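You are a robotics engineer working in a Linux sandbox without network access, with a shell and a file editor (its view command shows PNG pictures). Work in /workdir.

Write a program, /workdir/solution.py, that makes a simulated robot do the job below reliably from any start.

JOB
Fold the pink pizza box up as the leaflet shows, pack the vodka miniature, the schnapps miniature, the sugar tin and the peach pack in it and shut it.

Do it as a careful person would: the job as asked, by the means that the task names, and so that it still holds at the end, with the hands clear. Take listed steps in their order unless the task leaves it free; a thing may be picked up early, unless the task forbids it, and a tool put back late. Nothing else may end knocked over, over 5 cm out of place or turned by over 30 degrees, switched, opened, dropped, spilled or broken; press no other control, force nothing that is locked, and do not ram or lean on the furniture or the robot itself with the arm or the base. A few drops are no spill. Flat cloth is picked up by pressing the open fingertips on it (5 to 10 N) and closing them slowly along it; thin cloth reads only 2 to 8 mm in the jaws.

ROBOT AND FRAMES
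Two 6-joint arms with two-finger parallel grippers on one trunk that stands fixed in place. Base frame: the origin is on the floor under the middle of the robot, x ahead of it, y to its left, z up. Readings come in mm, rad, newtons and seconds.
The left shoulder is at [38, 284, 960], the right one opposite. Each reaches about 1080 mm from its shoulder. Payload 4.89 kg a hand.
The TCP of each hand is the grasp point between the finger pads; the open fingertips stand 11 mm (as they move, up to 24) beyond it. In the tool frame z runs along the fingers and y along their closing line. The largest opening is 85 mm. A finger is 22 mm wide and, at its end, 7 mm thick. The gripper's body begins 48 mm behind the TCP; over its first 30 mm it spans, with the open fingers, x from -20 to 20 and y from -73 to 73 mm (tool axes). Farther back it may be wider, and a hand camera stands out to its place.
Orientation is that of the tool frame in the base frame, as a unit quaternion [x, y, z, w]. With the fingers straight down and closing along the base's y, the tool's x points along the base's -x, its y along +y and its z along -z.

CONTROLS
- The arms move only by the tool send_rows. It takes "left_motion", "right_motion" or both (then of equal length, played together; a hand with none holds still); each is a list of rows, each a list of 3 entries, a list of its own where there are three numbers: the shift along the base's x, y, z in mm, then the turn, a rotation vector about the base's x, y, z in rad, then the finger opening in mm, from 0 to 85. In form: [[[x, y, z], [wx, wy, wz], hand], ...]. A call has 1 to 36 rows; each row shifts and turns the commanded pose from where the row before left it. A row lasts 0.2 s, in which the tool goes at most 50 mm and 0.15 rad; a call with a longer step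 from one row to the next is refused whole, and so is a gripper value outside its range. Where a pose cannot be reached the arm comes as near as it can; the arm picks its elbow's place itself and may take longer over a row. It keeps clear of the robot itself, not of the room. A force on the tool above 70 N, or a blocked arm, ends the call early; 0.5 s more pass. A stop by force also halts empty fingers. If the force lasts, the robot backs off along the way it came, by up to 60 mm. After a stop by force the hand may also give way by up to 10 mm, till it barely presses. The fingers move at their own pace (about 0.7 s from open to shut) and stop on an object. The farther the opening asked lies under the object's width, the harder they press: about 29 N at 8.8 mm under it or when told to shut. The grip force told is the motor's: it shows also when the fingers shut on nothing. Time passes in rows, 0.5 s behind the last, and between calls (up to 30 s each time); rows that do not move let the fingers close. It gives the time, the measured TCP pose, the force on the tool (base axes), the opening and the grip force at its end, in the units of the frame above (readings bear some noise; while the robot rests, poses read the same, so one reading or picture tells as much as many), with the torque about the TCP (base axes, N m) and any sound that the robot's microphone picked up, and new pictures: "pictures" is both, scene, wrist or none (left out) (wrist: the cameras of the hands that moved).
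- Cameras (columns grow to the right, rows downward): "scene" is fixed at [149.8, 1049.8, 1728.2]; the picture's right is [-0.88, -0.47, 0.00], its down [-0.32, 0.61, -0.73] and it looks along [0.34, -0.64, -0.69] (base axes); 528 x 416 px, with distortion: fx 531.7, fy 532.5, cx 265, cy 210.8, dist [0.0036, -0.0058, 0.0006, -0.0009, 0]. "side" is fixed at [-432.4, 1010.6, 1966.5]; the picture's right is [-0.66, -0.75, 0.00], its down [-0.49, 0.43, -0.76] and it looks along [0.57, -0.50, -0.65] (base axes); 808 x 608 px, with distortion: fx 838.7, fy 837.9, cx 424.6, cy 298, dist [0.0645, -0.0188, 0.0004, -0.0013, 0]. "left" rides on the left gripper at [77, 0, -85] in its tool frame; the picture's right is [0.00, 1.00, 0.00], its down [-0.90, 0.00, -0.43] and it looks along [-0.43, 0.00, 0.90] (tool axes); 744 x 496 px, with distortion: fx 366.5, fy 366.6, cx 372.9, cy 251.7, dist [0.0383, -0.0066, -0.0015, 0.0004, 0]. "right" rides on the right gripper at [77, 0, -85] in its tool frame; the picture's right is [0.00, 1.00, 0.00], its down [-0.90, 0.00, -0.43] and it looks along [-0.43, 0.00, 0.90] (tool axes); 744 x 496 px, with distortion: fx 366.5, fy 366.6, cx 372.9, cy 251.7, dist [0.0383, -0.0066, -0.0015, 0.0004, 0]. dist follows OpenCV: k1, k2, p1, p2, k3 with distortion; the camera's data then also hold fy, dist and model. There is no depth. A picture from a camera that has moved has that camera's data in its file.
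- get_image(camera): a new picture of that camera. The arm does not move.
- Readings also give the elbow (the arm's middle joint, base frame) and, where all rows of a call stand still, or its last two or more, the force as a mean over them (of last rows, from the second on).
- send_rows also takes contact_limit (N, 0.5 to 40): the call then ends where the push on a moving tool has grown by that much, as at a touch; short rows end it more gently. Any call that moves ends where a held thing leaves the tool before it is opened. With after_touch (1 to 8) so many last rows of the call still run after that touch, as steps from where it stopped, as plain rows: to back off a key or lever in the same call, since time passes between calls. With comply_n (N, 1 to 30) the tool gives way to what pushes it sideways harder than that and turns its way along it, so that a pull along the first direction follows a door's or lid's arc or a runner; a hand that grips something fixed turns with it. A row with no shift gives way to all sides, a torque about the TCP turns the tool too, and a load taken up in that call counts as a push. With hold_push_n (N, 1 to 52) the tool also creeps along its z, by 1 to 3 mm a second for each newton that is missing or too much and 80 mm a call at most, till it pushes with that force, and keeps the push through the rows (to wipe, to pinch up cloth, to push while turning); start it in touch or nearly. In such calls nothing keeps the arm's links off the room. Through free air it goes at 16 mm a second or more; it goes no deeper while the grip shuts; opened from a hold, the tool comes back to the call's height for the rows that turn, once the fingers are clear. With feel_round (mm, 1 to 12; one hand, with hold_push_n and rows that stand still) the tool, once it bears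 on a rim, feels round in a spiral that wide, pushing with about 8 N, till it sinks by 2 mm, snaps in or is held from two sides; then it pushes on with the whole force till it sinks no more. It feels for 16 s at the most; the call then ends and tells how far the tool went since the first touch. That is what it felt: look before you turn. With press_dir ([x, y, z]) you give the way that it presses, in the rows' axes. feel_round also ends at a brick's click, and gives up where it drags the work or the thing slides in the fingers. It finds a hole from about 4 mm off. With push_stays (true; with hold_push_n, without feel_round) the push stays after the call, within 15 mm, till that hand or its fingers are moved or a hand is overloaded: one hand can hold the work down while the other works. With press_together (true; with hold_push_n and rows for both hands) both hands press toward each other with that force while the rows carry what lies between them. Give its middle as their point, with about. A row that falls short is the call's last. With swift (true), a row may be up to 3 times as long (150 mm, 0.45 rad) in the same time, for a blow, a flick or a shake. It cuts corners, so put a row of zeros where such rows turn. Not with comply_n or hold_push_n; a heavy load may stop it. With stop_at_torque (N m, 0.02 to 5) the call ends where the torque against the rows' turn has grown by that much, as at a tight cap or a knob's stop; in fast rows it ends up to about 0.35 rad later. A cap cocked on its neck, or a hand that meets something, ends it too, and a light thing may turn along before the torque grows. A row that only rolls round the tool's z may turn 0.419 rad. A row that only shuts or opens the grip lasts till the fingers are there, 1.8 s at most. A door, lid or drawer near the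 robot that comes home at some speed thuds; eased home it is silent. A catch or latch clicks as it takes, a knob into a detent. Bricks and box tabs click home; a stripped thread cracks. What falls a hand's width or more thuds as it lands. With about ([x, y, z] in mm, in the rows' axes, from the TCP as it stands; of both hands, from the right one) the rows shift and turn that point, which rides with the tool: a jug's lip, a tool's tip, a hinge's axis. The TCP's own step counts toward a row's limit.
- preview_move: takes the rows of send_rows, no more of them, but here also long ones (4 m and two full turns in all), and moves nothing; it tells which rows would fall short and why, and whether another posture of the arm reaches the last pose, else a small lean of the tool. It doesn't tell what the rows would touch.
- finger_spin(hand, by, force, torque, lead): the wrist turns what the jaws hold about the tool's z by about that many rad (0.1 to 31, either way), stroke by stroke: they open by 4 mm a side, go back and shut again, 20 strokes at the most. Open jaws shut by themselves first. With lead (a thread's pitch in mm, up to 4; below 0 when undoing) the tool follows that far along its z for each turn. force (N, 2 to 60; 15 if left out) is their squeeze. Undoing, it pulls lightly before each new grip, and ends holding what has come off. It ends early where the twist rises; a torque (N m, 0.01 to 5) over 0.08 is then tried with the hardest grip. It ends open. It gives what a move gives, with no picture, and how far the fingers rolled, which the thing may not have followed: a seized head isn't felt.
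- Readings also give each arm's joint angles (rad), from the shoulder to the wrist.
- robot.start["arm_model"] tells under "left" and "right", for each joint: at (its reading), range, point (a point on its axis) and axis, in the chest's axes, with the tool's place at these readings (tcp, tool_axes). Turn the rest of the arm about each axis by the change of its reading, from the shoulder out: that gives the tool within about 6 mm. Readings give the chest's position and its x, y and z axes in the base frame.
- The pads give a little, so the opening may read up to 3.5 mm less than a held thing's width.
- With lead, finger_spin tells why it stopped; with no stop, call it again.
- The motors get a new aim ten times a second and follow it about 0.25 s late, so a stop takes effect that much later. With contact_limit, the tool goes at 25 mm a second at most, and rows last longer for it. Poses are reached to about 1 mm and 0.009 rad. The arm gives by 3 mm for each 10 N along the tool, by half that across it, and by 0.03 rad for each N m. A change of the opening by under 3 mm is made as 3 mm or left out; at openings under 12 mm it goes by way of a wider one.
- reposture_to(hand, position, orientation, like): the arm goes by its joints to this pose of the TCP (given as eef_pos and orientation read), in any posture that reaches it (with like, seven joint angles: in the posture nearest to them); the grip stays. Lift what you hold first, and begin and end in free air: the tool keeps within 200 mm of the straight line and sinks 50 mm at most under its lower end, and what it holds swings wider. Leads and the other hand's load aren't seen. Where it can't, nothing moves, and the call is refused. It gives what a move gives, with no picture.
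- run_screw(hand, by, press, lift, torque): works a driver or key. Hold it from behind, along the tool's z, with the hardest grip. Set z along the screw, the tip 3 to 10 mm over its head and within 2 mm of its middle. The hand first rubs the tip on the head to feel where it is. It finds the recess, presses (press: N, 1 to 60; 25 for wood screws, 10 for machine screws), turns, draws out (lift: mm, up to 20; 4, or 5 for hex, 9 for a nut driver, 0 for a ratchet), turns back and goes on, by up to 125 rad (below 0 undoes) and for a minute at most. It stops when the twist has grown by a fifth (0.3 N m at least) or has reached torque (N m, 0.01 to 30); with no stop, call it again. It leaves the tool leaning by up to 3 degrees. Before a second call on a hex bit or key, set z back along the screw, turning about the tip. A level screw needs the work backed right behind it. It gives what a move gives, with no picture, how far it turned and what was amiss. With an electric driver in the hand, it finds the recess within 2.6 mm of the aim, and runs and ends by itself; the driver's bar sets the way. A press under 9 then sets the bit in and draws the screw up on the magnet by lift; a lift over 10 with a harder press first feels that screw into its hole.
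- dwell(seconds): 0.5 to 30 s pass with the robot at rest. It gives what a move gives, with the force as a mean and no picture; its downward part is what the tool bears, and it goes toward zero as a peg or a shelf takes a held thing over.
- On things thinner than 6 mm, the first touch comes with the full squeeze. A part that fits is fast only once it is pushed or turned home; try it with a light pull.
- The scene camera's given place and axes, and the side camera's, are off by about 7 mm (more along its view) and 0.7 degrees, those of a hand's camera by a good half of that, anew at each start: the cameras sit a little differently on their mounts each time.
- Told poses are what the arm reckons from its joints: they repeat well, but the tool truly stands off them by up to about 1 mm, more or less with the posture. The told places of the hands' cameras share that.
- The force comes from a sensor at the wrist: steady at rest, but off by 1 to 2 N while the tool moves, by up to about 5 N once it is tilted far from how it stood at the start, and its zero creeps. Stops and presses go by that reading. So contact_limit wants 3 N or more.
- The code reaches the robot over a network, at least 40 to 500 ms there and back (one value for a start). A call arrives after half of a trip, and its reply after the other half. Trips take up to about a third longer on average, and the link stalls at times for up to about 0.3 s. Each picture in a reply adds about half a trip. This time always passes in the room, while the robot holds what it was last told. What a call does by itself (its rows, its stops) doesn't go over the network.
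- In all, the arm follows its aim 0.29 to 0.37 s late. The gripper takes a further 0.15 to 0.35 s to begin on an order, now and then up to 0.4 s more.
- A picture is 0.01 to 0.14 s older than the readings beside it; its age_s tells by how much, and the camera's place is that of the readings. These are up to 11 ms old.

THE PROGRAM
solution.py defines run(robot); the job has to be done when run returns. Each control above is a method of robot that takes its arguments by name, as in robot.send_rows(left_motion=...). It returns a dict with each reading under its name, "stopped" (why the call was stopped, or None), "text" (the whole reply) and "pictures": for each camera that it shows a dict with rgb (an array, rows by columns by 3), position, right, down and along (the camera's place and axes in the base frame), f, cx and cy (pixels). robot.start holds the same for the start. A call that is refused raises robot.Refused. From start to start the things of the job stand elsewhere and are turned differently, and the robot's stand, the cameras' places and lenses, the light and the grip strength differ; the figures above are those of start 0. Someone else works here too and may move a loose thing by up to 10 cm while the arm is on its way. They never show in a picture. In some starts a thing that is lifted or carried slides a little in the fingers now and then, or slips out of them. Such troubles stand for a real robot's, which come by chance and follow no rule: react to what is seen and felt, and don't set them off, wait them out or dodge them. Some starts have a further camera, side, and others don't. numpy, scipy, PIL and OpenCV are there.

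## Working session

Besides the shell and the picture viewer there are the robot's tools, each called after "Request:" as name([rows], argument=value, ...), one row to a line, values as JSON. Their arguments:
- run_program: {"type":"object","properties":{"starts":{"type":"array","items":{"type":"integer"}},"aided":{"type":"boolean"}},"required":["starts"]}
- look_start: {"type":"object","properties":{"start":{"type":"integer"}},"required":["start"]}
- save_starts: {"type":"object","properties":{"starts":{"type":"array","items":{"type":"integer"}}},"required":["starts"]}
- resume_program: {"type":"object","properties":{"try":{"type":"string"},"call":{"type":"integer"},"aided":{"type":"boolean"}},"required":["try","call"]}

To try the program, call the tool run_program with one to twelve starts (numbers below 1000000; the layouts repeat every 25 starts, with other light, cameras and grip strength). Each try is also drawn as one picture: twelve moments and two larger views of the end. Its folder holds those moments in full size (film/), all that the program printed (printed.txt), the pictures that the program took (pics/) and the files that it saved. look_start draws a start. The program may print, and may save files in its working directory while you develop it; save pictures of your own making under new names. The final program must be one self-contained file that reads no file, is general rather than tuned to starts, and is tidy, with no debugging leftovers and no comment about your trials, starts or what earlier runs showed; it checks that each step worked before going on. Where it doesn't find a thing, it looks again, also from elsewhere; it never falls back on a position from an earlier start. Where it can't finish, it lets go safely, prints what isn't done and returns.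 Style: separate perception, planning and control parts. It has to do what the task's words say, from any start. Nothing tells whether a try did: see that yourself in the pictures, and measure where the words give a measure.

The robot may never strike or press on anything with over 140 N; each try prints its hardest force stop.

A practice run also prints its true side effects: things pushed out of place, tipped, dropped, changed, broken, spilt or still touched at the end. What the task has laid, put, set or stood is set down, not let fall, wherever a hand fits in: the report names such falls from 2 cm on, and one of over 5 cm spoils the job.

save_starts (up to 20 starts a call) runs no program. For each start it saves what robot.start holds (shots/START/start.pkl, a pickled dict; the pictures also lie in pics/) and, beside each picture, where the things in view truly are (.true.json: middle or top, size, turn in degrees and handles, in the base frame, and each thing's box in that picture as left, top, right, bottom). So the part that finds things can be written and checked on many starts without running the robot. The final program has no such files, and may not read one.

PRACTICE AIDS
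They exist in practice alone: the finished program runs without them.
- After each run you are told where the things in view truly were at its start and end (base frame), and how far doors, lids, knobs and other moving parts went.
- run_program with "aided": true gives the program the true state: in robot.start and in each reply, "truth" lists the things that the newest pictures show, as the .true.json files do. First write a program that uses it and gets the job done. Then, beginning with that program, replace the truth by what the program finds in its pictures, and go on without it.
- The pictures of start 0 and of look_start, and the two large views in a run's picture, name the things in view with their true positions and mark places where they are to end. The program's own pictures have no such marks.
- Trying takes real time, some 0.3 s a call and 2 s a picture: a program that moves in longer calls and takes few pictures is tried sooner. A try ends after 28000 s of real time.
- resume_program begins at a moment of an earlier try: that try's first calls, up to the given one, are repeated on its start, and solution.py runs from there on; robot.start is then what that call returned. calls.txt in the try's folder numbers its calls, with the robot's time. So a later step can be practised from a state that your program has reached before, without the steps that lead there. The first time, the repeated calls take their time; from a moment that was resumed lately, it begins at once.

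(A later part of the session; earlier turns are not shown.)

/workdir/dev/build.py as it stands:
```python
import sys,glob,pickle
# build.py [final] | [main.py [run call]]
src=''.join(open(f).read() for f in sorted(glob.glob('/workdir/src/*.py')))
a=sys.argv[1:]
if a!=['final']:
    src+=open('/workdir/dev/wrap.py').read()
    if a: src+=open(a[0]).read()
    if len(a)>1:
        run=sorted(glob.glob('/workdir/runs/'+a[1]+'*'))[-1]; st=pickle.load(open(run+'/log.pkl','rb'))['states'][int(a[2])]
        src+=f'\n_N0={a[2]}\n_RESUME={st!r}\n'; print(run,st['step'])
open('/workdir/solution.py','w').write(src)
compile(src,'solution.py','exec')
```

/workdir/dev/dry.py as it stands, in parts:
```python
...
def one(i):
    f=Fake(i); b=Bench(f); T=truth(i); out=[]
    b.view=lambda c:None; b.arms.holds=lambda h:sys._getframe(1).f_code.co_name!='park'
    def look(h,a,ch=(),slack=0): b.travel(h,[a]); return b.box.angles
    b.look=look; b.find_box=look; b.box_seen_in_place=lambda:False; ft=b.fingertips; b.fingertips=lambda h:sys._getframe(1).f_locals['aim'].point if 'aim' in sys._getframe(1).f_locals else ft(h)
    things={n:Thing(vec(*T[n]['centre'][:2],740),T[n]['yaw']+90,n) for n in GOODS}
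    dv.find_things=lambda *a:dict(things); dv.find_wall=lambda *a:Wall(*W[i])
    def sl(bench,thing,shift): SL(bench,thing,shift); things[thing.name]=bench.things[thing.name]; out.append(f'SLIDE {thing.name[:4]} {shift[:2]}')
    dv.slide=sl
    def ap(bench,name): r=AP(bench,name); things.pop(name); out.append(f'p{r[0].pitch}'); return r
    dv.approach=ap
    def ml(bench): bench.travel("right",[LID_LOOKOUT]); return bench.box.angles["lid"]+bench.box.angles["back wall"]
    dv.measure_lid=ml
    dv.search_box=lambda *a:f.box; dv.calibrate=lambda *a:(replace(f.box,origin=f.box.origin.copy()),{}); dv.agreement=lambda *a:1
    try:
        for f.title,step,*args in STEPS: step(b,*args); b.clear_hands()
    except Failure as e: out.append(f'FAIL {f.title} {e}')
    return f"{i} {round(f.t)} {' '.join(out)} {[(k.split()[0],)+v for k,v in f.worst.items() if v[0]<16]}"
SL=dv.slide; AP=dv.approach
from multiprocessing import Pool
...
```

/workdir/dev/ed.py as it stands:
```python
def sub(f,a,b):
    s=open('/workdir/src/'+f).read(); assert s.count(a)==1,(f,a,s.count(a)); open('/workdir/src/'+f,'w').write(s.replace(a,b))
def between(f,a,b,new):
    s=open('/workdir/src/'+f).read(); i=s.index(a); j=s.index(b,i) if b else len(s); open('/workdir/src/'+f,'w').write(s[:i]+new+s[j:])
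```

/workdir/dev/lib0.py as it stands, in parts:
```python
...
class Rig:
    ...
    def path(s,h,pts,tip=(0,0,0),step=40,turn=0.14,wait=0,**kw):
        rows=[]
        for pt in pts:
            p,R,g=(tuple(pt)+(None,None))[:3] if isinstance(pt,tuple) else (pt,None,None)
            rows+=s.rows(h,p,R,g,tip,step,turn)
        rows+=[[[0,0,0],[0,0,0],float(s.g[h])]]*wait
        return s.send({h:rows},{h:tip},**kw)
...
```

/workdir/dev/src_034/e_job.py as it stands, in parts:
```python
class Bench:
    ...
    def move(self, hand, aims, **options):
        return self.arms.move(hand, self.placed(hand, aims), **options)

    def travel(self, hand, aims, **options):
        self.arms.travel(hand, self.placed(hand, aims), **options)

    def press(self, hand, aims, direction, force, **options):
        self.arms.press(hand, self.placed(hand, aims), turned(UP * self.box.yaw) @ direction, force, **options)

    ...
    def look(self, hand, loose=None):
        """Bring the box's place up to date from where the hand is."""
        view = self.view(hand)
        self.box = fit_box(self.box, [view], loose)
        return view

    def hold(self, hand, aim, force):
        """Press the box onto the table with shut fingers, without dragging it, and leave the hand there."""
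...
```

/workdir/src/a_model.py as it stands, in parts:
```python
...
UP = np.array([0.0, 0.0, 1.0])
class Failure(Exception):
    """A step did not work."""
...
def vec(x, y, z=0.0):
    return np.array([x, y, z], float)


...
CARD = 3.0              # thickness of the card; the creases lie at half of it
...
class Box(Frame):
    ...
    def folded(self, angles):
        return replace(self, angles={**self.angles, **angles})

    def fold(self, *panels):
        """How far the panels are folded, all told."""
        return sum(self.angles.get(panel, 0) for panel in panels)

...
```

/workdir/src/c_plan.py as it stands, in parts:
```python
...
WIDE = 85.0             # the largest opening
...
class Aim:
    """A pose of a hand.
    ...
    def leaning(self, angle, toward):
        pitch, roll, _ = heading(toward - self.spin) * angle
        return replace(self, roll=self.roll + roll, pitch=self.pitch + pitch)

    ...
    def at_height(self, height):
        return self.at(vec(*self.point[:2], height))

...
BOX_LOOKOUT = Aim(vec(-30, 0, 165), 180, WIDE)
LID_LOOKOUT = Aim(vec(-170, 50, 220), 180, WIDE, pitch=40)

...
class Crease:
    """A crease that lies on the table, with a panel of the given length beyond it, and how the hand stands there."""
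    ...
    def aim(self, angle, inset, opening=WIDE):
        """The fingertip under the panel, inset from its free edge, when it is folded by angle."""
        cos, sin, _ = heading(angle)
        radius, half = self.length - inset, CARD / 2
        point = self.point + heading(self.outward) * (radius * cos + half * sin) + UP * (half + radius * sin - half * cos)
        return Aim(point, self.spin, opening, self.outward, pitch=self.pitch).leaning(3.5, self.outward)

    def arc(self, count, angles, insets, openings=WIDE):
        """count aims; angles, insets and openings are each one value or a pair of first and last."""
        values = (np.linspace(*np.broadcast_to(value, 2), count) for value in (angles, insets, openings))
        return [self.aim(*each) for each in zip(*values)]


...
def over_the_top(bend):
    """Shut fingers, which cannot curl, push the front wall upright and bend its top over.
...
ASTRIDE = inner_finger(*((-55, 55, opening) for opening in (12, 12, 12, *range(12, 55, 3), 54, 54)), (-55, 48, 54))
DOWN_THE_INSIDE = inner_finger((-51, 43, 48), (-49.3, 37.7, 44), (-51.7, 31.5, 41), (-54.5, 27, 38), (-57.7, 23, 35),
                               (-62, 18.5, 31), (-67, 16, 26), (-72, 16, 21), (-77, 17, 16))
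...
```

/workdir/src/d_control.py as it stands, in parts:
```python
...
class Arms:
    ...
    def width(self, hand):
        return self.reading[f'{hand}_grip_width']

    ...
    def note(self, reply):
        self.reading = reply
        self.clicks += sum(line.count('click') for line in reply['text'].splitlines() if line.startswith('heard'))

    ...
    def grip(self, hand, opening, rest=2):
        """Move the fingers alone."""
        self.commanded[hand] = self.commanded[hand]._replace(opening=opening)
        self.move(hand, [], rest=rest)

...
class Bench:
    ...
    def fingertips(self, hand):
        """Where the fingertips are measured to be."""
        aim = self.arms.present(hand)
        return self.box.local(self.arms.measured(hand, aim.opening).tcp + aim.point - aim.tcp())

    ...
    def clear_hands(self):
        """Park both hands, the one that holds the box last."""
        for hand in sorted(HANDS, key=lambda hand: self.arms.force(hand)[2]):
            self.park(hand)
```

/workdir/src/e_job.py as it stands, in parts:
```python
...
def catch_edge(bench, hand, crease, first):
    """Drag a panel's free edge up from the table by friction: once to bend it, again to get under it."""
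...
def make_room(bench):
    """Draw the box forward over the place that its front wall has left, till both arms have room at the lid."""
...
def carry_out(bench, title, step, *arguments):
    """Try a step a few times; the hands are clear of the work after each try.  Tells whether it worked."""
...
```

```bash
cd /workdir && cp -r src dev/src_053 && python3 - <<'EOF'
import sys; sys.path.insert(0,'dev')
from ed import *
between('a_model.py',"# How the front stands when it is let go","\n\n@dataclass\nclass Frame",'''# How the front stands when it is let go after each stage of its folding, and how else it may stand.
FRONT = 'front wall', 'wall top', 'inner wall'
LIFTED, BENT_OVER, ROLLED_IN = (
    {**dict(zip(FRONT, folds)), 'left front ear': ears, 'right front ear': ears}
    for *folds, ears in ((24, 27, 2, 83), (46, 64, 4, 84), (89.5, 88, 91, 90)))
PART_FOLDED = [dict(zip(FRONT, (wall, *bends))) for wall in range(0, 71, 10)
               for bends in ((0, 0), (20, 0), (40, 5), (60, 10), (60, 40))]
''')
between('c_plan.py',"# If the inner wall has been down before","\n\ndef lookouts","")
between('e_job.py',"def lift_front(bench):","def make_room(bench):",'''def see_front(bench, aim=FRONT_LOOKOUT):
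    angles = bench.look('right', aim, PART_FOLDED)
    bench.box = bench.box.folded({name: angles[name] for name in FRONT})


def lift_front(bench):
    """Lift the front wall by its far edge, which bends it at its top as well."""
    wall = Crease(vec(0, -91.5), 270, 103.5, 180)
    catch_edge(bench, 'right', Crease(vec(0, -141), 270, 54, 180), 50)
    bench.move('right', wall.arc(3, (22, 32), 15) + wall.arc(5, (38, 62), (17, 23)), step=9)
    bench.move('right', wall.arc(8, (64, 80), (23, 25), (81, 48)), step=12, rest=5)
    bench.move('right', wall.arc(4, (70, 35), (20, 0), 48), step=20)
    bench.box = bench.box.folded(LIFTED)
    see_front(bench, wall.aim(55, 20, 20).at_height(130))
    if bench.box.fold(*FRONT) < 38:
        raise Failure('the front wall did not come up')


def let_go_of_front(bench, opening):
    bench.arms.grip('right', opening)
    bench.travel('right', [Aim(vec(0, -88, 75), 180, opening)], step=20)
    see_front(bench)


def roll_down(bench):
    """Roll the inner wall down over the ears, till the two walls are between the jaws."""
    way = over_the_top(bench.box.fold('wall top', 'inner wall'))
    bench.travel('right', [way[0].at_height(130), way[0]])
    bench.box = bench.box.folded(BENT_OVER)
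    bench.move('right', way, step=6, rest=4)
    bench.move('right', ASTRIDE, step=3, rest=2)
    if bench.move('right', DOWN_THE_INSIDE, step=2, rest=4, contact_limit=25) or bench.arms.width('right') > 27:
        let_go_of_front(bench, 48)
        raise Failure('the inner wall did not go down')


def pinch_front(bench):
    """Pinch the inner wall to the front wall, so that the tabs come over their slots and stay there."""
    bench.move('right', [Aim(vec(0, -85, 19), 180)], rest=4)
    for pull in (8, 16, 24, 32):        # weak jaws need the arm's help to drag the tabs over the floor
        bench.press('right', [], vec(0, -0.9, 0.436), pull, rest=6)
        if bench.arms.width('right') < 11 or bench.fingertips('right')[1] < -100:
            break
    bench.press('right', [], vec(0, -0.9, 0.436), 2, rest=6)
    bench.box = bench.box.folded(ROLLED_IN)
    let_go_of_front(bench, 30)
    if bench.box.fold('front wall') < 80:
        raise Failure('the inner wall sprang back')


def press_tabs_home(bench):
    on_top = Aim(vec(0, -86, 56), 180)
    bench.travel('right', [on_top.at_height(80)])
    bench.travel('right', [on_top], step=8)
    for force in (24, 32, 40, 50):
        bench.press('right', [], -UP, force, rest=10)
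        if bench.arms.clicks >= 2:
            bench.box = bench.box.folded(ROLLED_IN)
            return
        if bench.fingertips('right')[2] < 42:
            break
    let_go_of_front(bench, 0)
    raise Failure('the tabs did not click')


def lock_front(bench):
    bench.hold('left', Aim(vec(0, 45, CARD), 90, pitch=25), 40)
    if bench.box.fold(*FRONT) < 38:
        lift_front(bench)
    if bench.box.fold('front wall') < 80:
        roll_down(bench)
        pinch_front(bench)
    press_tabs_home(bench)


''')
EOF
grep -n "SPRUNG\|FROM_BOTH" src/*.py
cat > dev/m_x.py <<'EOF'
def _main(bench):
    see_front(bench); _P.note('front',[round(bench.box.angles[k]) for k in FRONT]); bench.clear_hands()
    print(carry_out(bench,'lock',lock_front))
EOF
python3 dev/build.py dev/m_x.py 053_start32 139
```

```text
/workdir/runs/053_start32 _main:8
```

Request:
resume_program(try="053_start32", call=139, aided=true)

```text
start 32: the program crashed; ended at 361 s after 0 calls; force stops 0; side effects: kit box is still touched; picture: runs/054_start32/film.png
truly, at the start (base frame, mm): pink pizza box middle [685.0, 221.0, 741.0], turned 49.0 degrees; vodka miniature middle [788.0, -283.0, 750.0], turned -34.0 degrees; pink pizza box inside top [684.0, 222.0, 743.0], turned 49.0 degrees; schnapps miniature middle [729.0, -158.0, 750.0], turned -34.0 degrees; sugar tin middle [622.0, -42.0, 750.0], turned 112.0 degrees; peach pack middle [857.0, -162.0, 750.0], turned -56.0 degrees; pink pizza box left back ear middle [515.0, 203.0, 741.0], turned to 0.0 degrees (shut 90.0, open 0.0); pink pizza box left lid wing middle [436.0, 286.0, 741.0], turned to 0.0 degrees (shut 90.0, open 0.0); pink pizza box back wall middle [598.0, 298.0, 741.0], turned to -0.0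 degrees (shut 90.0, open 0.0); pink pizza box lid middle [515.0, 371.0, 741.0], turned to 0.0 degrees (shut 90.0, open 0.0); pink pizza box left side middle [602.0, 126.0, 741.0], turned to 0.0 degrees (shut 90.0, open 0.0); pink pizza box lid flap middle [435.0, 442.0, 741.0], turned to 0.0 degrees (shut 90.0, open 0.0); pink pizza box right back ear middle [682.0, 392.0, 741.0], turned to 0.0 degrees (shut 90.0, open 0.0); pink pizza box right lid wing middle [590.0, 460.0, 741.0], turned to 0.0 degrees (shut 90.0, open 0.0); pink pizza box left front ear middle [690.0, 48.0, 741.0], turned to -0.0 degrees (shut 90.0, open 0.0); pink pizza box right side middle [769.0, 315.0, 741.0], turned to 0.0 degrees (shut 90.0, open 0.0)
truly, at the end (base frame, mm): pink pizza box middle [684.0, 221.0, 741.0], turned 48.0 degrees; vodka miniature middle [788.0, -283.0, 750.0], turned -34.0 degrees; pink pizza box inside top [683.0, 222.0, 743.0], turned 48.0 degrees; schnapps miniature middle [729.0, -158.0, 750.0], turned -34.0 degrees; sugar tin middle [622.0, -42.0, 750.0], turned 112.0 degrees; pink pizza box inner wall middle [759.0, 153.0, 802.0], turned to 32.9 degrees (shut 90.0, open 0.0); pink pizza box wall top middle [774.0, 140.0, 783.0], turned to 56.3 degrees (shut 90.0, open 0.0); pink pizza box back wall middle [598.0, 299.0, 741.0], turned to 0.0 degrees (shut 90.0, open 0.0); pink pizza box front wall middle [764.0, 149.0, 761.0], turned to 51.9 degrees (shut 90.0, open 0.0); pink pizza box left front ear middle [703.0, 107.0, 766.0], turned to 86.8 degrees (shut 90.0, open 0.0); pink pizza box right front ear middle [801.0, 215.0, 767.0], turned to 85.5 degrees (shut 90.0, open 0.0); pink pizza box left side middle [616.0, 145.0, 766.0], turned to 89.2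 degrees (shut 90.0, open 0.0); pink pizza box right side middle [753.0, 297.0, 766.0], turned to 87.6 degrees (shut 90.0, open 0.0); pink pizza box right back ear middle [673.0, 379.0, 766.0], turned to -16.2 degrees (shut 90.0, open 0.0); pink pizza box left back ear middle [525.0, 213.0, 766.0], turned to -22.4 degrees (shut 90.0, open 0.0); pink pizza box lid middle [515.0, 373.0, 742.0], turned to -0.0 degrees (shut 90.0, open 0.0)
truly, parts that move: pink pizza box left back ear turns from 90 (shut) to 0 (open) degrees: 0 at the start, -22.4 to 0 on the way, -22.4 at the end; pink pizza box left lid wing turns from 90 (shut) to 0 (open) degrees: 0 at the start, 0 to 0 on the way, 0 at the end; pink pizza box back wall turns from 90 (shut) to 0 (open) degrees: -0 at the start, -0 to -0 on the way, 0 at the end; pink pizza box lid turns from 90 (shut) to 0 (open) degrees: 0 at the start, 0 to 0 on the way, -0 at the end; pink pizza box left side turns from 90 (shut) to 0 (open) degrees: 0 at the start, 0 to 90 on the way, 89.2 at the end; pink pizza box lid flap turns from 90 (shut) to 0 (open) degrees: 0 at the start, 0 to 0 on the way, 0 at the end; pink pizza box right back ear turns from 90 (shut) to 0 (open) degrees: 0 at the start, -16.2 to 0 on the way, -16.2 at the end; pink pizza box right lid wing turns from 90 (shut) to 0 (open) degrees: 0 at the start, 0 to 0 on the way, 0 at the end
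Traceback (most recent call last):
  File "solution.py", line 1142, in <module>
    def see_front(bench, aim=FRONT_LOOKOUT):
                             ^^^^^^^^^^^^^
NameError: name 'FRONT_LOOKOUT' is not defined. Did you mean: 'BOX_LOOKOUT'?
```

```bash
cd /workdir && python3 - <<'EOF'
import sys; sys.path.insert(0,'dev')
from ed import *
sub('c_plan.py',"LID_LOOKOUT =","FRONT_LOOKOUT = Aim(vec(0, -110, 130), 180, 30)\nLID_LOOKOUT =")
EOF
echo "exec(compile(src,'solution.py','exec'),{'__name__':'builtins'})" >> dev/build.py
python3 dev/build.py dev/m_x.py 053_start32 139; grep -n -A5 "^DOWN_THE" src/c_plan.py
```

```text
/workdir/runs/053_start32 _main:8
274:DOWN_THE_INSIDE = inner_finger((-51, 43, 48), (-49.3, 37.7, 44), (-51.7, 31.5, 41), (-54.5, 27, 38), (-57.7, 23, 35),
275-                               (-62, 18.5, 31), (-67, 16, 26), (-72, 16, 21), (-77, 17, 16))
276-
277-
278-def lookouts(box, wall):
279-    """Aims, in the base frame, from which the right hand sees the table beside the wall, and then the box's inside."""
```

Request:
resume_program(try="053_start32", call=139, aided=true)

```text
start 32: the program ran to its end; ended at 556 s after 64 calls; force stops 0; side effects: none; picture: runs/055_start32/film.png
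truly, at the start (base frame, mm): pink pizza box middle [685.0, 221.0, 741.0], turned 49.0 degrees; vodka miniature middle [788.0, -283.0, 750.0], turned -34.0 degrees; pink pizza box inside top [684.0, 222.0, 743.0], turned 49.0 degrees; schnapps miniature middle [729.0, -158.0, 750.0], turned -34.0 degrees; sugar tin middle [622.0, -42.0, 750.0], turned 112.0 degrees; peach pack middle [857.0, -162.0, 750.0], turned -56.0 degrees; pink pizza box left back ear middle [515.0, 203.0, 741.0], turned to 0.0 degrees (shut 90.0, open 0.0); pink pizza box left lid wing middle [436.0, 286.0, 741.0], turned to 0.0 degrees (shut 90.0, open 0.0); pink pizza box back wall middle [598.0, 298.0, 741.0], turned to -0.0 degrees (shut 90.0, open 0.0); pink pizza box lid middle [515.0, 371.0, 741.0], turned to 0.0 degrees (shut 90.0, open 0.0); pink pizza box left side middle [602.0, 126.0, 741.0], turned to 0.0 degrees (shut 90.0, open 0.0); pink pizza box lid flap middle [435.0, 442.0, 741.0], turned to 0.0 degrees (shut 90.0, open 0.0); pink pizza box right back ear middle [682.0, 392.0, 741.0], turned to 0.0 degrees (shut 90.0, open 0.0); pink pizza box right lid wing middle [590.0, 460.0, 741.0], turned to 0.0 degrees (shut 90.0, open 0.0); pink pizza box left front ear middle [690.0, 48.0, 741.0], turned to -0.0 degrees (shut 90.0, open 0.0); pink pizza box right side middle [769.0, 315.0, 741.0], turned to 0.0 degrees (shut 90.0, open 0.0)
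truly, at the end (base frame, mm): pink pizza box middle [684.0, 222.0, 741.0], turned 48.0 degrees; vodka miniature middle [788.0, -283.0, 750.0], turned -34.0 degrees; pink pizza box inside top [683.0, 223.0, 743.0], turned 48.0 degrees; schnapps miniature middle [729.0, -158.0, 750.0], turned -34.0 degrees; sugar tin middle [622.0, -42.0, 750.0], turned 112.0 degrees; peach pack middle [857.0, -162.0, 750.0], turned -56.0 degrees; pink pizza box lid flap middle [437.0, 446.0, 741.0], turned to 0.0 degrees (shut 90.0, open 0.0); pink pizza box right lid wing middle [591.0, 462.0, 742.0], turned to 0.0 degrees (shut 90.0, open 0.0); pink pizza box lid middle [516.0, 374.0, 741.0], turned to -0.0 degrees (shut 90.0, open 0.0); pink pizza box left lid wing middle [435.0, 290.0, 742.0], turned to 0.0 degrees (shut 90.0, open 0.0); pink pizza box left side middle [616.0, 146.0, 766.0], turned to 88.9 degrees (shut 90.0, open 0.0); pink pizza box left back ear middle [524.0, 214.0, 766.0], turned to -22.3 degrees (shut 90.0, open 0.0); pink pizza box left front ear middle [702.0, 107.0, 767.0], turned to 85.8 degrees (shut 90.0, open 0.0); pink pizza box right back ear middle [673.0, 380.0, 766.0], turned to -16.1 degrees (shut 90.0, open 0.0); pink pizza box back wall middle [598.0, 300.0, 741.0], turned to 0.0 degrees (shut 90.0, open 0.0)
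truly, parts that move: pink pizza box left back ear turns from 90 (shut) to 0 (open) degrees: 0 at the start, -22.4 to 0 on the way, -22.3 at the end; pink pizza box left lid wing turns from 90 (shut) to 0 (open) degrees: 0 at the start, 0 to 0 on the way, 0 at the end; pink pizza box back wall turns from 90 (shut) to 0 (open) degrees: -0 at the start, -0 to -0 on the way, 0 at the end; pink pizza box lid turns from 90 (shut) to 0 (open) degrees: 0 at the start, 0 to 0 on the way, -0 at the end; pink pizza box left side turns from 90 (shut) to 0 (open) degrees: 0 at the start, 0 to 90.1 on the way, 88.9 at the end; pink pizza box lid flap turns from 90 (shut) to 0 (open) degrees: 0 at the start, 0 to 0 on the way, 0 at the end; pink pizza box right back ear turns from 90 (shut) to 0 (open) degrees: 0 at the start, -16.2 to 0 on the way, -16.1 at the end; pink pizza box right lid wing turns from 90 (shut) to 0 (open) degrees: 0 at the start, 0 to 0 on the way, 0 at the end
Trying to lock: the inner wall did not go down.
Trying to lock: the inner wall did not go down.
Trying to lock: the inner wall did not go down.
Trying to lock: the inner wall did not go down.
False
calls 203 cpu 3
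```

```bash
cd /workdir && cut -c1-190 runs/055_start32/log.txt | head -50
```

```text
140 363s view_from:1<look:2 R[0.3 -110.1 130.1] p3 g30.4 F[0.4 0.3 -0.3] err[0.8 0.5 0.2]-0.2 LS=89 RS=88 LBE=-22 RBE=-16 FW=52 WT=56 IW=33 vodk[-306. -412. 10.]y8t0 schn[-252. -285. 10.]y8t
141 0s view_from:2<look:2 PIC right err[0.8 0.5 0.2]-0.2
   # front [51, 45, 46]
142 368s park:9<clear_hands:3 R[-452.8 -50.5 200.3] p0 g84.8 F[0.3 0.4 0.1] err[0.6 -0.7 0.2]-0.3
143 372s park:9<clear_hands:3 L[95.6 492.3 202.6] p0 g85.1 F[-0.2 -0.2 0.2] err[0.5 -0.7 0.2]-0.2
   # lock cpu 1
144 376s view_from:1<find_box:3 L[0.2 45.1 120.2] p25 g0.0 F[-0.8 -0. 0. ] err[0.6 -0.7 0.2]-0.3
145 0s view_from:2<find_box:3 PIC left err[0.6 -0.7 0.2]-0.3 LFE=87 RFE=86 peac[-170. -385. 10.]y346t0
146 378s hold:5<lock_front:1 L[-0.2 45.2 9.2] p25 g0.0 F[-1.1 -0.6 0.6] err[-0.2 0.2 0.2]-0.1
147 380s press:2<hold:7 L[-0.1 45. 7.3] p26 g0.0 F[-6.8 4.5 40.4] err[-0.1 -0.3 0.2]+0.0
148 382s press:2<hold:9 L[-0.1 45. 7.4] p26 g0.0 F[-3.6 -1.6 39.4] err[0.1 -0.1 0.2]+0.2
149 386s roll_down:3<lock_front:5 R[0.1 -204.8 38.8] p5 g0.0 F[0.2 -0.2 -0.4] err[0.1 -0.1 0.2]+0.2
150 394s roll_down:5<lock_front:5 R[-0.4 -60.1 55.3] p-0 g0.0 F[0. 0. 1.] err[0.1 -0.1 0.2]+0.2 RS=87 LFE=88 RFE=87 FW=71 WT=70 IW=38
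151 400s roll_down:6<lock_front:5 R[-0.6 -81.6 49.6] p-0 g54.7 F[1. 0.4 2.9] err[0.1 -0.1 0.2]+0.2 LFE=84 RFE=82 FW=37 WT=75 IW=40
152 403s roll_down:7<lock_front:5 R[-0.4 -79.3 49.3] p-0 g38.3 F[-1.5 -2.5 3.8] err[0.1 -0.1 0.2]+0.2 LS=90 RS=90 LFE=98 RFE=99 FW=48 WT=83 IW=36
153 406s grip:3<let_go_of_front:1 R[-0.3 -79.8 51.5] p0 g48.1 F[-0.7 0.2 1.3] err[0.1 -0.1 0.2]+0.2 LS=89 RS=88 LFE=86 RFE=84 FW=44 WT=75 IW=37
154 407s let_go_of_front:2<roll_down:8 R[0.7 -86.6 72.8] p0 g48.1 F[0.7 0.2 -0.8] err[0.1 -0.1 0.2]+0.2 FW=46 WT=56 IW=33
155 409s view_from:1<look:2 R[-0.7 -110.4 130.3] p3 g30.1 F[-0.4 0.4 -0.7] err[0.1 -0.1 0.2]+0.2
156 0s view_from:2<look:2 PIC right err[0.1 -0.1 0.2]+0.2
157 414s park:9<clear_hands:3 R[-451.7 -47.8 198.5] p0 g85.1 F[0.9 0.7 -0.2] err[0.4 1.4 0.2]+0.0
158 418s park:9<clear_hands:3 L[96. 494.6 202.5] p0 g85.1 F[-0.6 -0.2 0.2] err[0.3 1.9 0.2]-0.3
159 422s view_from:1<find_box:3 L[0.2 44.6 120.4] p25 g0.0 F[-0.9 -0. -0.1] err[0.3 1.9 0.2]-0.3
160 0s view_from:2<find_box:3 PIC left err[0.3 1.9 0.2]-0.3
161 424s hold:5<lock_front:1 L[-0.7 44.5 9.1] p25 g0.0 F[-0.9 -0.4 0.7] err[0.4 0.3 0.2]-0.2
162 426s press:2<hold:7 L[-0.7 44.6 7.4] p26 g0.0 F[-6.3 4.5 40.5] err[0.4 0.3 0.2]-0.2
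163 428s press:2<hold:9 L[-0.7 44.7 7.4] p26 g0.0 F[-3.1 -1.5 39.7] err[0.4 0.3 0.2]-0.2
164 432s roll_down:3<lock_front:5 R[-0.4 -205.1 40. ] p4 g0.0 F[0.1 0.1 0.4] err[0.4 0.3 0.2]-0.2
165 440s roll_down:5<lock_front:5 R[0.1 -61.1 54.9] p0 g0.0 F[-0. -0.6 1. ] err[0.4 0.3 0.2]-0.2 LS=88 RS=86 LFE=88 RFE=88 FW=74 WT=69 IW=37
166 446s roll_down:6<lock_front:5 R[-0. -82.6 48.3] p0 g54.7 F[-0.4 0.3 2.9] err[0.4 0.3 0.2]-0.2 LFE=84 RFE=82 FW=37 WT=76 IW=40
167 449s roll_down:7<lock_front:5 R[0.2 -79. 49.1] p0 g41.2 F[-1.1 -1.1 3.4] err[0.7 0.6 0.2]-0.2 LS=90 RS=89 LFE=93 RFE=94 FW=48 WT=83 IW=36
168 451s grip:3<let_go_of_front:1 R[0.2 -79.5 50.8] p0 g48.1 F[-0.9 0.3 2. ] err[0.7 0.6 0.2]-0.2 RS=88 LFE=86 RFE=84 FW=45 WT=76
169 453s let_go_of_front:2<roll_down:8 R[-0.1 -87.2 73.2] p0 g48.1 F[-0. 0.6 -0.8] err[0.7 0.6 0.2]-0.2 FW=47 WT=56 IW=33
170 455s view_from:1<look:2 R[0.6 -110.7 130.7] p3 g30.1 F[0.2 0.6 -0.5] err[0.7 0.6 0.2]-0.2
171 0s view_from:2<look:2 PIC right err[0.7 0.6 0.2]-0.2
172 460s park:9<clear_hands:3 R[-452.6 -49.2 199.1] p0 g85.1 F[0.9 0.4 -0.1] err[0.9 1.6 0.2]-0.2
173 464s park:9<clear_hands:3 L[96.1 494.1 203.2] p-0 g85.1 F[-0.2 0.1 -0.2] err[0.8 1.6 0.2]-0.3
174 467s view_from:1<find_box:3 L[-0.4 45.3 119.4] p25 g0.0 F[-0.8 -0. 0.1] err[0.9 1.6 0.2]-0.2
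175 0s view_from:2<find_box:3 PIC left err[0.9 1.6 0.2]-0.2
176 470s hold:5<lock_front:1 L[0.1 45. 9.5] p25 g0.0 F[-1.1 -0.4 0.7] err[0.4 0.3 0.2]-0.1
177 472s press:2<hold:7 L[0.3 45.1 7.3] p26 g0.0 F[-6.4 4.6 40.3] err[0.4 0.3 0.2]-0.1
178 474s press:2<hold:9 L[0.4 45. 7.3] p26 g0.0 F[-1.8 0.4 39.4] err[0.4 0.3 0.2]-0.1
179 478s roll_down:3<lock_front:5 R[-0.4 -205.5 39.1] p5 g0.0 F[0. 0. -0.3] err[0.4 0.3 0.2]-0.1
180 486s roll_down:5<lock_front:5 R[0.9 -61.5 55.3] p-0 g0.0 F[0.4 -0.3 1.3] err[0.4 0.3 0.2]-0.1 LS=88 RS=86 LFE=88 RFE=87 FW=72 WT=69 IW=38
181 492s roll_down:6<lock_front:5 R[0.9 -82. 49.7] p-0 g54.7 F[0.7 0.4 2.7] err[0.4 0.3 0.2]-0.1 LFE=84 RFE=82 FW=37 WT=74 IW=40
182 495s roll_down:7<lock_front:5 R[1. -78.8 49.4] p-0 g38.9 F[-1.5 -1.9 3.7] err[0.4 0.3 0.2]-0.1 LS=90 RS=89 LFE=95 RFE=96 FW=48 WT=83 IW=36
183 498s grip:3<let_go_of_front:1 R[1.5 -79.5 52. ] p0 g48.8 F[-0.2 -0.1 1.5] err[0.4 0.3 0.2]-0.1 RS=88 LFE=86 RFE=84 FW=44 WT=74
184 499s let_go_of_front:2<roll_down:8 R[0.3 -86.8 73. ] p1 g48.4 F[0.3 0.5 -0.5] err[0.4 0.3 0.2]-0.1 LS=89 FW=46 WT=56 IW=33
185 501s view_from:1<look:2 R[-0.3 -110.3 130.1] p3 g29.5 F[0.3 0.1 -0.4] err[0.4 0.3 0.2]-0.1
186 0s view_from:2<look:2 PIC right err[0.4 0.3 0.2]-0.1
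187 506s park:9<clear_hands:3 R[-451.8 -50.1 198.8] p0 g85.1 F[0.3 0.3 -0.1] err[0.5 1.2 0.2]-0.2
```

```bash
cd /workdir && python3 - <<'EOF'
import sys; sys.path.insert(0,'dev')
from ed import *
sub('c_plan.py',"(-72, 16, 21), (-77, 17, 16))\n","""(-72, 16, 21), (-77, 17, 16))
# An inner wall that has sprung back would slip away under the fingers: the outer one sets the front wall upright first.
FROM_BEHIND = [Aim(vec(0, y, z), 180, opening, 270).leaning(lean, 270) for y, z, opening, lean in (
    (-160, 25, WIDE, 50), (-125, 30, WIDE, 50), (-99, 42, WIDE, 50), *[(-99, 42, 54, 50)] * 5, (-99, 43, 50, 15))]
""")
between('e_job.py',"    way = over_the_top(bench.box.fold","    if bench.move('right', DOWN",'''    bend = bench.box.fold('wall top', 'inner wall')
    way, astride = (FROM_BEHIND, []) if bend > 75 else (over_the_top(bend), ASTRIDE)
    bench.travel('right', [way[0].at_height(130), way[0]])
    bench.box = bench.box.folded(BENT_OVER)
    bench.move('right', way, step=6, rest=4)
    bench.move('right', astride, step=3, rest=2)
''')
EOF
python3 dev/build.py dev/m_x.py 053_start32 139
```

```text
/workdir/runs/053_start32 _main:8
```

Request:
resume_program(try="053_start32", call=139, aided=true)

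```text
start 32: the program ran to its end; ended at 429 s after 25 calls; force stops 0; side effects: none; picture: runs/056_start32/film.png
truly, at the start (base frame, mm): pink pizza box middle [685.0, 221.0, 741.0], turned 49.0 degrees; vodka miniature middle [788.0, -283.0, 750.0], turned -34.0 degrees; pink pizza box inside top [684.0, 222.0, 743.0], turned 49.0 degrees; schnapps miniature middle [729.0, -158.0, 750.0], turned -34.0 degrees; sugar tin middle [622.0, -42.0, 750.0], turned 112.0 degrees; peach pack middle [857.0, -162.0, 750.0], turned -56.0 degrees; pink pizza box left back ear middle [515.0, 203.0, 741.0], turned to 0.0 degrees (shut 90.0, open 0.0); pink pizza box left lid wing middle [436.0, 286.0, 741.0], turned to 0.0 degrees (shut 90.0, open 0.0); pink pizza box back wall middle [598.0, 298.0, 741.0], turned to -0.0 degrees (shut 90.0, open 0.0); pink pizza box lid middle [515.0, 371.0, 741.0], turned to 0.0 degrees (shut 90.0, open 0.0); pink pizza box left side middle [602.0, 126.0, 741.0], turned to 0.0 degrees (shut 90.0, open 0.0); pink pizza box lid flap middle [435.0, 442.0, 741.0], turned to 0.0 degrees (shut 90.0, open 0.0); pink pizza box right back ear middle [682.0, 392.0, 741.0], turned to 0.0 degrees (shut 90.0, open 0.0); pink pizza box right lid wing middle [590.0, 460.0, 741.0], turned to 0.0 degrees (shut 90.0, open 0.0); pink pizza box left front ear middle [690.0, 48.0, 741.0], turned to -0.0 degrees (shut 90.0, open 0.0); pink pizza box right side middle [769.0, 315.0, 741.0], turned to 0.0 degrees (shut 90.0, open 0.0)
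truly, at the end (base frame, mm): pink pizza box middle [684.0, 221.0, 741.0], turned 48.0 degrees; vodka miniature middle [788.0, -283.0, 750.0], turned -34.0 degrees; pink pizza box inside top [682.0, 222.0, 743.0], turned 48.0 degrees; schnapps miniature middle [729.0, -158.0, 750.0], turned -34.0 degrees; sugar tin middle [622.0, -42.0, 750.0], turned 112.0 degrees; peach pack middle [857.0, -162.0, 750.0], turned -56.0 degrees; pink pizza box lid flap middle [436.0, 445.0, 741.0], turned to 0.0 degrees (shut 90.0, open 0.0); pink pizza box right lid wing middle [590.0, 462.0, 742.0], turned to 0.0 degrees (shut 90.0, open 0.0); pink pizza box lid middle [515.0, 373.0, 741.0], turned to 0.0 degrees (shut 90.0, open 0.0); pink pizza box left lid wing middle [435.0, 289.0, 742.0], turned to 0.0 degrees (shut 90.0, open 0.0); pink pizza box left side middle [616.0, 146.0, 766.0], turned to 89.8 degrees (shut 90.0, open 0.0); pink pizza box left back ear middle [524.0, 214.0, 766.0], turned to -22.4 degrees (shut 90.0, open 0.0); pink pizza box left front ear middle [701.0, 108.0, 766.0], turned to 89.6 degrees (shut 90.0, open 0.0); pink pizza box right back ear middle [672.0, 379.0, 766.0], turned to -16.2 degrees (shut 90.0, open 0.0); pink pizza box back wall middle [597.0, 299.0, 741.0], turned to -0.0 degrees (shut 90.0, open 0.0)
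truly, parts that move: pink pizza box left back ear turns from 90 (shut) to 0 (open) degrees: 0 at the start, -22.4 to 0 on the way, -22.4 at the end; pink pizza box left lid wing turns from 90 (shut) to 0 (open) degrees: 0 at the start, 0 to 0 on the way, 0 at the end; pink pizza box back wall turns from 90 (shut) to 0 (open) degrees: -0 at the start, -0 to -0 on the way, -0 at the end; pink pizza box lid turns from 90 (shut) to 0 (open) degrees: 0 at the start, 0 to 0 on the way, 0 at the end; pink pizza box left side turns from 90 (shut) to 0 (open) degrees: 0 at the start, 0 to 89.8 on the way, 89.8 at the end; pink pizza box lid flap turns from 90 (shut) to 0 (open) degrees: 0 at the start, 0 to 0 on the way, 0 at the end; pink pizza box right back ear turns from 90 (shut) to 0 (open) degrees: 0 at the start, -16.2 to 0 on the way, -16.2 at the end; pink pizza box right lid wing turns from 90 (shut) to 0 (open) degrees: 0 at the start, 0 to 0 on the way, 0 at the end
True
calls 164 cpu 1
```

```bash
cd /workdir && cut -c1-190 runs/056_start32/log.txt | sed -n 12,40p
```

```text
149 387s roll_down:4<lock_front:5 R[0.2 -132.6 60.3] p15 g84.8 F[1.9 1.3 -1.5] err[0.3 -0.1 0.2]+0.0
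150 394s roll_down:6<lock_front:5 R[-0.1 -75.1 50.8] p2 g50.8 F[-0. -0.6 -0.1] err[0.4 0.2 0.2]+0.0 RS=87 LFE=89 RFE=89 FW=82 WT=63 IW=34
151 395s roll_down:7<lock_front:5 R[-0.1 -75.1 50.8] p2 g50.8 F[0.2 -0.4 -0.7] err[0.4 0.2 0.2]+0.0
152 402s roll_down:8<lock_front:5 R[0.5 -84. 20.6] p0 g20.0/20 F[-0.4 1.3 6.4] err[0.2 0.3 0.2]-0.1 RS=90 RFE=90 FW=89 WT=93 IW=68
153 404s pinch_front:2<lock_front:6 R[0.2 -85.4 20.7] p0 g17.6/34 F[1.1 -0.1 5.5] err[0.4 0.5 0.2]-0.2 WT=84 IW=81
154 406s press:2<press:1 R[0.3 -89.1 21.3] p0 g9.2/20 F[3.1 4.1 0.6] err[0.1 0.2 0.2]-0.2 FW=90 WT=71 IW=109
155 408s press:2<press:1 R[0.2 -89.1 21.3] p0 g9.2/20 F[1.7 3.1 1.8] err[0.1 0.2 0.2]-0.2
156 410s grip:3<let_go_of_front:1 R[-0.1 -90.2 22.1] p0 g30.4 F[0.2 0.3 -0.2] err[0.1 0.2 0.2]-0.2 WT=77 IW=102
157 412s let_go_of_front:2<pinch_front:9 R[0.1 -88.4 75.2] p0 g30.4 F[0.4 0.3 0. ] err[0.1 0.2 0.2]-0.2 WT=77 IW=102
158 413s view_from:1<look:2 R[-0. -110.1 130.4] p3 g30.4 F[0.2 0.5 -0.8] err[0.1 0.2 0.2]-0.2
159 0s view_from:2<look:2 PIC right err[0.1 0.2 0.2]-0.2
160 415s press_tabs_home:2<lock_front:7 R[-0.1 -85.5 79.6] p0 g0.0 F[0.2 0.3 0. ] err[0.2 0.3 0.2]-0.3
161 417s press_tabs_home:3<lock_front:7 R[0.3 -86.3 56.1] p-0 g0.0 F[0.1 0.6 -0.2] err[0.2 0.3 0.2]-0.3
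162 420s press:2<press:1 R[0.4 -86.2 52.6] p0 g0.0 F[-6.9 2.8 23.7] ['heard: click, click'] err[0.5 0.6 0.2]-0.3 WT=89 IW=90
163 424s park:9<clear_hands:3 R[-452.1 -50.6 197.3] p0 g85.1 F[0.4 0.4 0. ] err[1.1 -0. 0.2]-0.2
164 429s park:9<clear_hands:3 L[95.6 492.9 202.8] p0 g85.1 F[0.3 -0. 0.2] err[0.5 0.6 0.2]-0.3
```

```bash
cd /workdir/dev && python3 - <<'EOF'
s=open('dry.py').read()
if 'FROM_BEHIND' not in s:
    s=s.replace("    dv.measure_lid=ml\n","    dv.measure_lid=ml\n    def rd(bench): RD(bench); bench.box=bench.box.folded({'inner wall':40}); RD(bench)  # FROM_BEHIND\n    dv.roll_down=rd\n").replace("SL=dv.slide;","RD=dv.roll_down; SL=dv.slide;")
    open('dry.py','w').write(s)
EOF
time python3 dry.py 2>&1 | cut -c1-260
```

```text
0 878 p0 p0 p10 p0 [('arm', 11, 'fold the left wing>park:9 rcam-w2')]
1 914 p15 p0 p5 SLIDE peac [-56.4  20.5] p25 [('arm', 15, 'fold the left wing>park:9 rcam-w2')]
2 910 p25 p0 p15 p0 []
3 894 p0 p10 p20 p5 []
4 916 p0 p0 SLIDE suga [-37.6  13.7] p30 p30 []
5 888 p0 p0 p20 p20 []
6 891 p0 p0 p15 p15 [('arm', 11, 'fold the left wing>park:9 rcam-w2')]
7 892 p30 p0 p10 p10 [('arm', 14, 'fold the left wing>park:9 rcam-w2')]
8 899 p0 p0 p5 p5 [('arm', 11, 'fold the left wing>park:9 rcam-w2')]
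9 892 p0 p10 p5 p30 []
10 312 FAIL lock the front wall the right hand does not reach [830.   5. 870.] []
11 905 p0 p5 p0 p10 [('arm', 10, 'fold the left wing>park:9 rcam-w2'), ('arm', 10, 'shut the lid>shut_lid:12 lcam-knuck')]
12 894 p0 p0 p20 p20 []
13 932 SLIDE vodk [-37.6  13.7] p30 p5 p10 SLIDE peac [-131.6   47.9] p20 []
14 318 FAIL lock the front wall the right hand does not reach [888.  -2. 870.] []
15 897 p0 p0 p15 SLIDE peac [-37.6  13.7] p30 [('arm', 12, 'fold the left wing>park:9 rcam-w2')]
16 887 p0 p0 p15 p10 []
17 882 p0 p0 p15 p5 []
18 951 p0 p10 SLIDE suga [-20.  -34.6] p25 SLIDE peac [-103.4   37.6] p10 [('arm', 11, 'shut the lid>shut_lid:13 lcam-knuck')]
19 899 p0 p0 p25 p10 []
20 919 p0 p10 SLIDE suga [-37.6  13.7] p25 p20 [('arm', 8, 'shut the lid>shut_lid:12 lcam-knuck')]
21 891 p0 p0 p10 p25 []
22 897 p0 p10 p25 p15 []
23 894 p0 p0 p25 p20 [('arm', 12, 'shut the lid>shut_lid:12 lcam-knuck')]
24 889 p0 p5 p20 p0 [('arm', 7, 'fold the left wing>park:9 rcam-w2')]
real	0m20.681s
user	0m39.752s
sys	0m0.232s
```

```bash
cd /workdir && python3 - <<'EOF'
import sys; sys.path.insert(0,'dev')
from ed import *
sub('c_plan.py',"(-160, 25, WIDE, 50), (-125, 30, WIDE, 50), (-99, 42, WIDE, 50), *[(-99, 42, 54, 50)] * 5, (-99, 43, 50, 15))]",
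"(-138, 27, WIDE, 35), (-125, 30, WIDE, 35), (-99, 42, WIDE, 35), *[(-99, 42, 54, 35)] * 5, (-99, 43, 50, 15))]")
EOF
cd dev && python3 dry.py 2>&1 | cut -c1-200 | grep "FAIL\|lock"; cd ..; python3 dev/build.py dev/m_x.py 053_start32 139
```

```text
/workdir/runs/053_start32 _main:8
```

Request:
resume_program(try="053_start32", call=139, aided=true)

```text
start 32: the program ran to its end; ended at 430 s after 27 calls; force stops 0; side effects: none; picture: runs/057_start32/film.png
truly, at the start (base frame, mm): pink pizza box middle [685.0, 221.0, 741.0], turned 49.0 degrees; vodka miniature middle [788.0, -283.0, 750.0], turned -34.0 degrees; pink pizza box inside top [684.0, 222.0, 743.0], turned 49.0 degrees; schnapps miniature middle [729.0, -158.0, 750.0], turned -34.0 degrees; sugar tin middle [622.0, -42.0, 750.0], turned 112.0 degrees; peach pack middle [857.0, -162.0, 750.0], turned -56.0 degrees; pink pizza box left back ear middle [515.0, 203.0, 741.0], turned to 0.0 degrees (shut 90.0, open 0.0); pink pizza box left lid wing middle [436.0, 286.0, 741.0], turned to 0.0 degrees (shut 90.0, open 0.0); pink pizza box back wall middle [598.0, 298.0, 741.0], turned to -0.0 degrees (shut 90.0, open 0.0); pink pizza box lid middle [515.0, 371.0, 741.0], turned to 0.0 degrees (shut 90.0, open 0.0); pink pizza box left side middle [602.0, 126.0, 741.0], turned to 0.0 degrees (shut 90.0, open 0.0); pink pizza box lid flap middle [435.0, 442.0, 741.0], turned to 0.0 degrees (shut 90.0, open 0.0); pink pizza box right back ear middle [682.0, 392.0, 741.0], turned to 0.0 degrees (shut 90.0, open 0.0); pink pizza box right lid wing middle [590.0, 460.0, 741.0], turned to 0.0 degrees (shut 90.0, open 0.0); pink pizza box left front ear middle [690.0,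 48.0, 741.0], turned to -0.0 degrees (shut 90.0, open 0.0); pink pizza box right side middle [769.0, 315.0, 741.0], turned to 0.0 degrees (shut 90.0, open 0.0)
truly, at the end (base frame, mm): pink pizza box middle [684.0, 221.0, 742.0], turned 48.0 degrees; vodka miniature middle [788.0, -283.0, 750.0], turned -34.0 degrees; pink pizza box inside top [683.0, 222.0, 743.0], turned 48.0 degrees; schnapps miniature middle [729.0, -158.0, 750.0], turned -34.0 degrees; sugar tin middle [622.0, -42.0, 750.0], turned 112.0 degrees; peach pack middle [857.0, -162.0, 750.0], turned -56.0 degrees; pink pizza box lid flap middle [436.0, 444.0, 741.0], turned to 0.0 degrees (shut 90.0, open 0.0); pink pizza box right lid wing middle [591.0, 462.0, 742.0], turned to 0.0 degrees (shut 90.0, open 0.0); pink pizza box lid middle [515.0, 373.0, 741.0], turned to 0.0 degrees (shut 90.0, open 0.0); pink pizza box left lid wing middle [435.0, 289.0, 742.0], turned to 0.0 degrees (shut 90.0, open 0.0); pink pizza box left side middle [616.0, 146.0, 766.0], turned to 89.8 degrees (shut 90.0, open 0.0); pink pizza box left back ear middle [525.0, 214.0, 766.0], turned to -22.4 degrees (shut 90.0, open 0.0); pink pizza box left front ear middle [701.0, 108.0, 766.0], turned to 89.6 degrees (shut 90.0, open 0.0); pink pizza box right back ear middle [672.0, 379.0, 766.0], turned to -16.2 degrees (shut 90.0, open 0.0); pink pizza box back wall middle [598.0, 299.0, 741.0], turned to -0.0 degrees (shut 90.0, open 0.0)
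truly, parts that move: pink pizza box left back ear turns from 90 (shut) to 0 (open) degrees: 0 at the start, -22.4 to 0 on the way, -22.4 at the end; pink pizza box left lid wing turns from 90 (shut) to 0 (open) degrees: 0 at the start, 0 to 0 on the way, 0 at the end; pink pizza box back wall turns from 90 (shut) to 0 (open) degrees: -0 at the start, -0 to -0 on the way, -0 at the end; pink pizza box lid turns from 90 (shut) to 0 (open) degrees: 0 at the start, 0 to 0 on the way, 0 at the end; pink pizza box left side turns from 90 (shut) to 0 (open) degrees: 0 at the start, 0 to 89.9 on the way, 89.8 at the end; pink pizza box lid flap turns from 90 (shut) to 0 (open) degrees: 0 at the start, 0 to 0 on the way, 0 at the end; pink pizza box right back ear turns from 90 (shut) to 0 (open) degrees: 0 at the start, -16.2 to 0 on the way, -16.2 at the end; pink pizza box right lid wing turns from 90 (shut) to 0 (open) degrees: 0 at the start, 0 to 0 on the way, 0 at the end
True
calls 166 cpu 1
```

```bash
cd /workdir && cut -c1-190 runs/057_start32/log.txt | sed -n 12,26p
```

```text
149 386s roll_down:4<lock_front:5 R[0. -103.2 53. ] p8 g84.8 F[1.3 0.8 -0.6] err[0.1 -0.1 0.2]+0.2
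150 392s roll_down:6<lock_front:5 R[0.3 -74.7 50.2] p2 g50.8 F[1.2 -0.9 -0.3] err[0.1 -0.1 0.2]+0.2 RS=87 LFE=89 RFE=89 FW=82 WT=63 IW=34
151 393s roll_down:7<lock_front:5 R[0.2 -74.8 50.2] p2 g50.8 F[1.3 -0.8 0. ] err[0.1 -0.1 0.2]+0.2
152 398s roll_down:8<lock_front:5 R[0.5 -78.9 21.5] p-0 g30.1/2 F[-0.3 -1.2 -0.5] ['stopped in row 22 (right hand): the held thing left the tool; the commanded pose is now the measured one']
153 401s roll_down:8<lock_front:5 R[0.3 -84.5 21.3] p0 g20.0/21 F[-1.5 -0.4 5.1] err[0.1 -0.1 0.2]+0.2 LS=90 RFE=90 FW=89 WT=94 IW=66
154 403s pinch_front:2<lock_front:6 R[0.5 -85. 21.3] p0 g18.7/37 F[2. -2.1 1.2] err[0.1 -0.1 0.2]+0.2 WT=89 IW=74
155 405s press:2<press:1 R[0.2 -86.5 21.8] p0 g16.0/28 F[1.3 9. -0.4] err[0.2 -0.6 0.2]-0.0 WT=80 IW=88
156 408s press:2<press:1 R[0.7 -90.2 22.7] p0 g9.2/26 F[-1.5 12.6 -4.9] err[0.2 -0.8 0.2]-0.2 FW=90 WT=70 IW=110
157 410s press:2<press:1 R[0.7 -90.2 22.7] p0 g9.2/26 F[0.6 2.8 -1.7] err[0.2 -0.8 0.2]-0.2
158 412s grip:3<let_go_of_front:1 R[0.3 -90.4 23.8] p0 g30.4 F[0.2 0.5 -0.4] err[0.2 -0.8 0.2]-0.2 WT=76 IW=103
159 413s let_go_of_front:2<pinch_front:9 R[0.4 -87.2 75.6] p1 g30.4 F[0.4 0.3 -0.5] err[0.2 -0.8 0.2]-0.2 WT=77 IW=102
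160 415s view_from:1<look:2 R[-0.3 -109.7 130.2] p4 g30.4 F[0.6 0.4 -0.3] err[0.2 -0.8 0.2]-0.2
161 0s view_from:2<look:2 PIC right err[0.2 -0.8 0.2]-0.2
162 417s press_tabs_home:2<lock_front:7 R[0. -85.9 80. ] p1 g0.0 F[0.1 0.5 -0.1] err[-0.3 0.1 0.2]-0.4
163 419s press_tabs_home:3<lock_front:7 R[-0.3 -86.2 56.3] p-0 g0.0 F[0.2 0.7 0. ] err[-0.3 0.1 0.2]-0.4
```

```bash
cd /workdir && python3 dev/build.py && cp -r src dev/src_058 && cat dev/tab.py
```

```text
import re,sys,glob
# tab.py RUNS "tag:keys" ... : true angles after the first call with each tag
cols=[a.split('=') for a in sys.argv[2:]]
print(' '*3,' | '.join(c[0]+' '+c[1] for c in cols))
for d in sorted(sum((glob.glob('/workdir/runs/'+a+'*') for a in sys.argv[1].split(',')),[])):
    S={}; out={}; cnt={}
    for l in open(d+'/log.txt'):
        if l.startswith('   #'): continue
        S.update(re.findall(r' ([A-Z]+)=(-?\d+)',l)); w=l.split()
        m=re.search(r'[LR]\[ *(\S+) +(\S+) +([^\] ]+) *\] p(\S+) g([\d.]+)/?(\d*) F\[ *(\S+) +(\S+) +([^\] ]+)',l)
        if m: S.update(zip('x y z p g gf Fx Fy Fz'.split(),m.groups()))
        for i,(t,k) in enumerate(cols):
            t,_,n=t.partition('#')
            if len(w)>2 and t in w[2]:
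                cnt[i]=cnt.get(i,0)+1
                if cnt[i]==int(n or 1): out[i]=' '.join(S.get(x,'-') for x in k.split(','))
    print(d.split('start')[1].ljust(3),' | '.join(out.get(i,'') for i in range(len(cols))))
```

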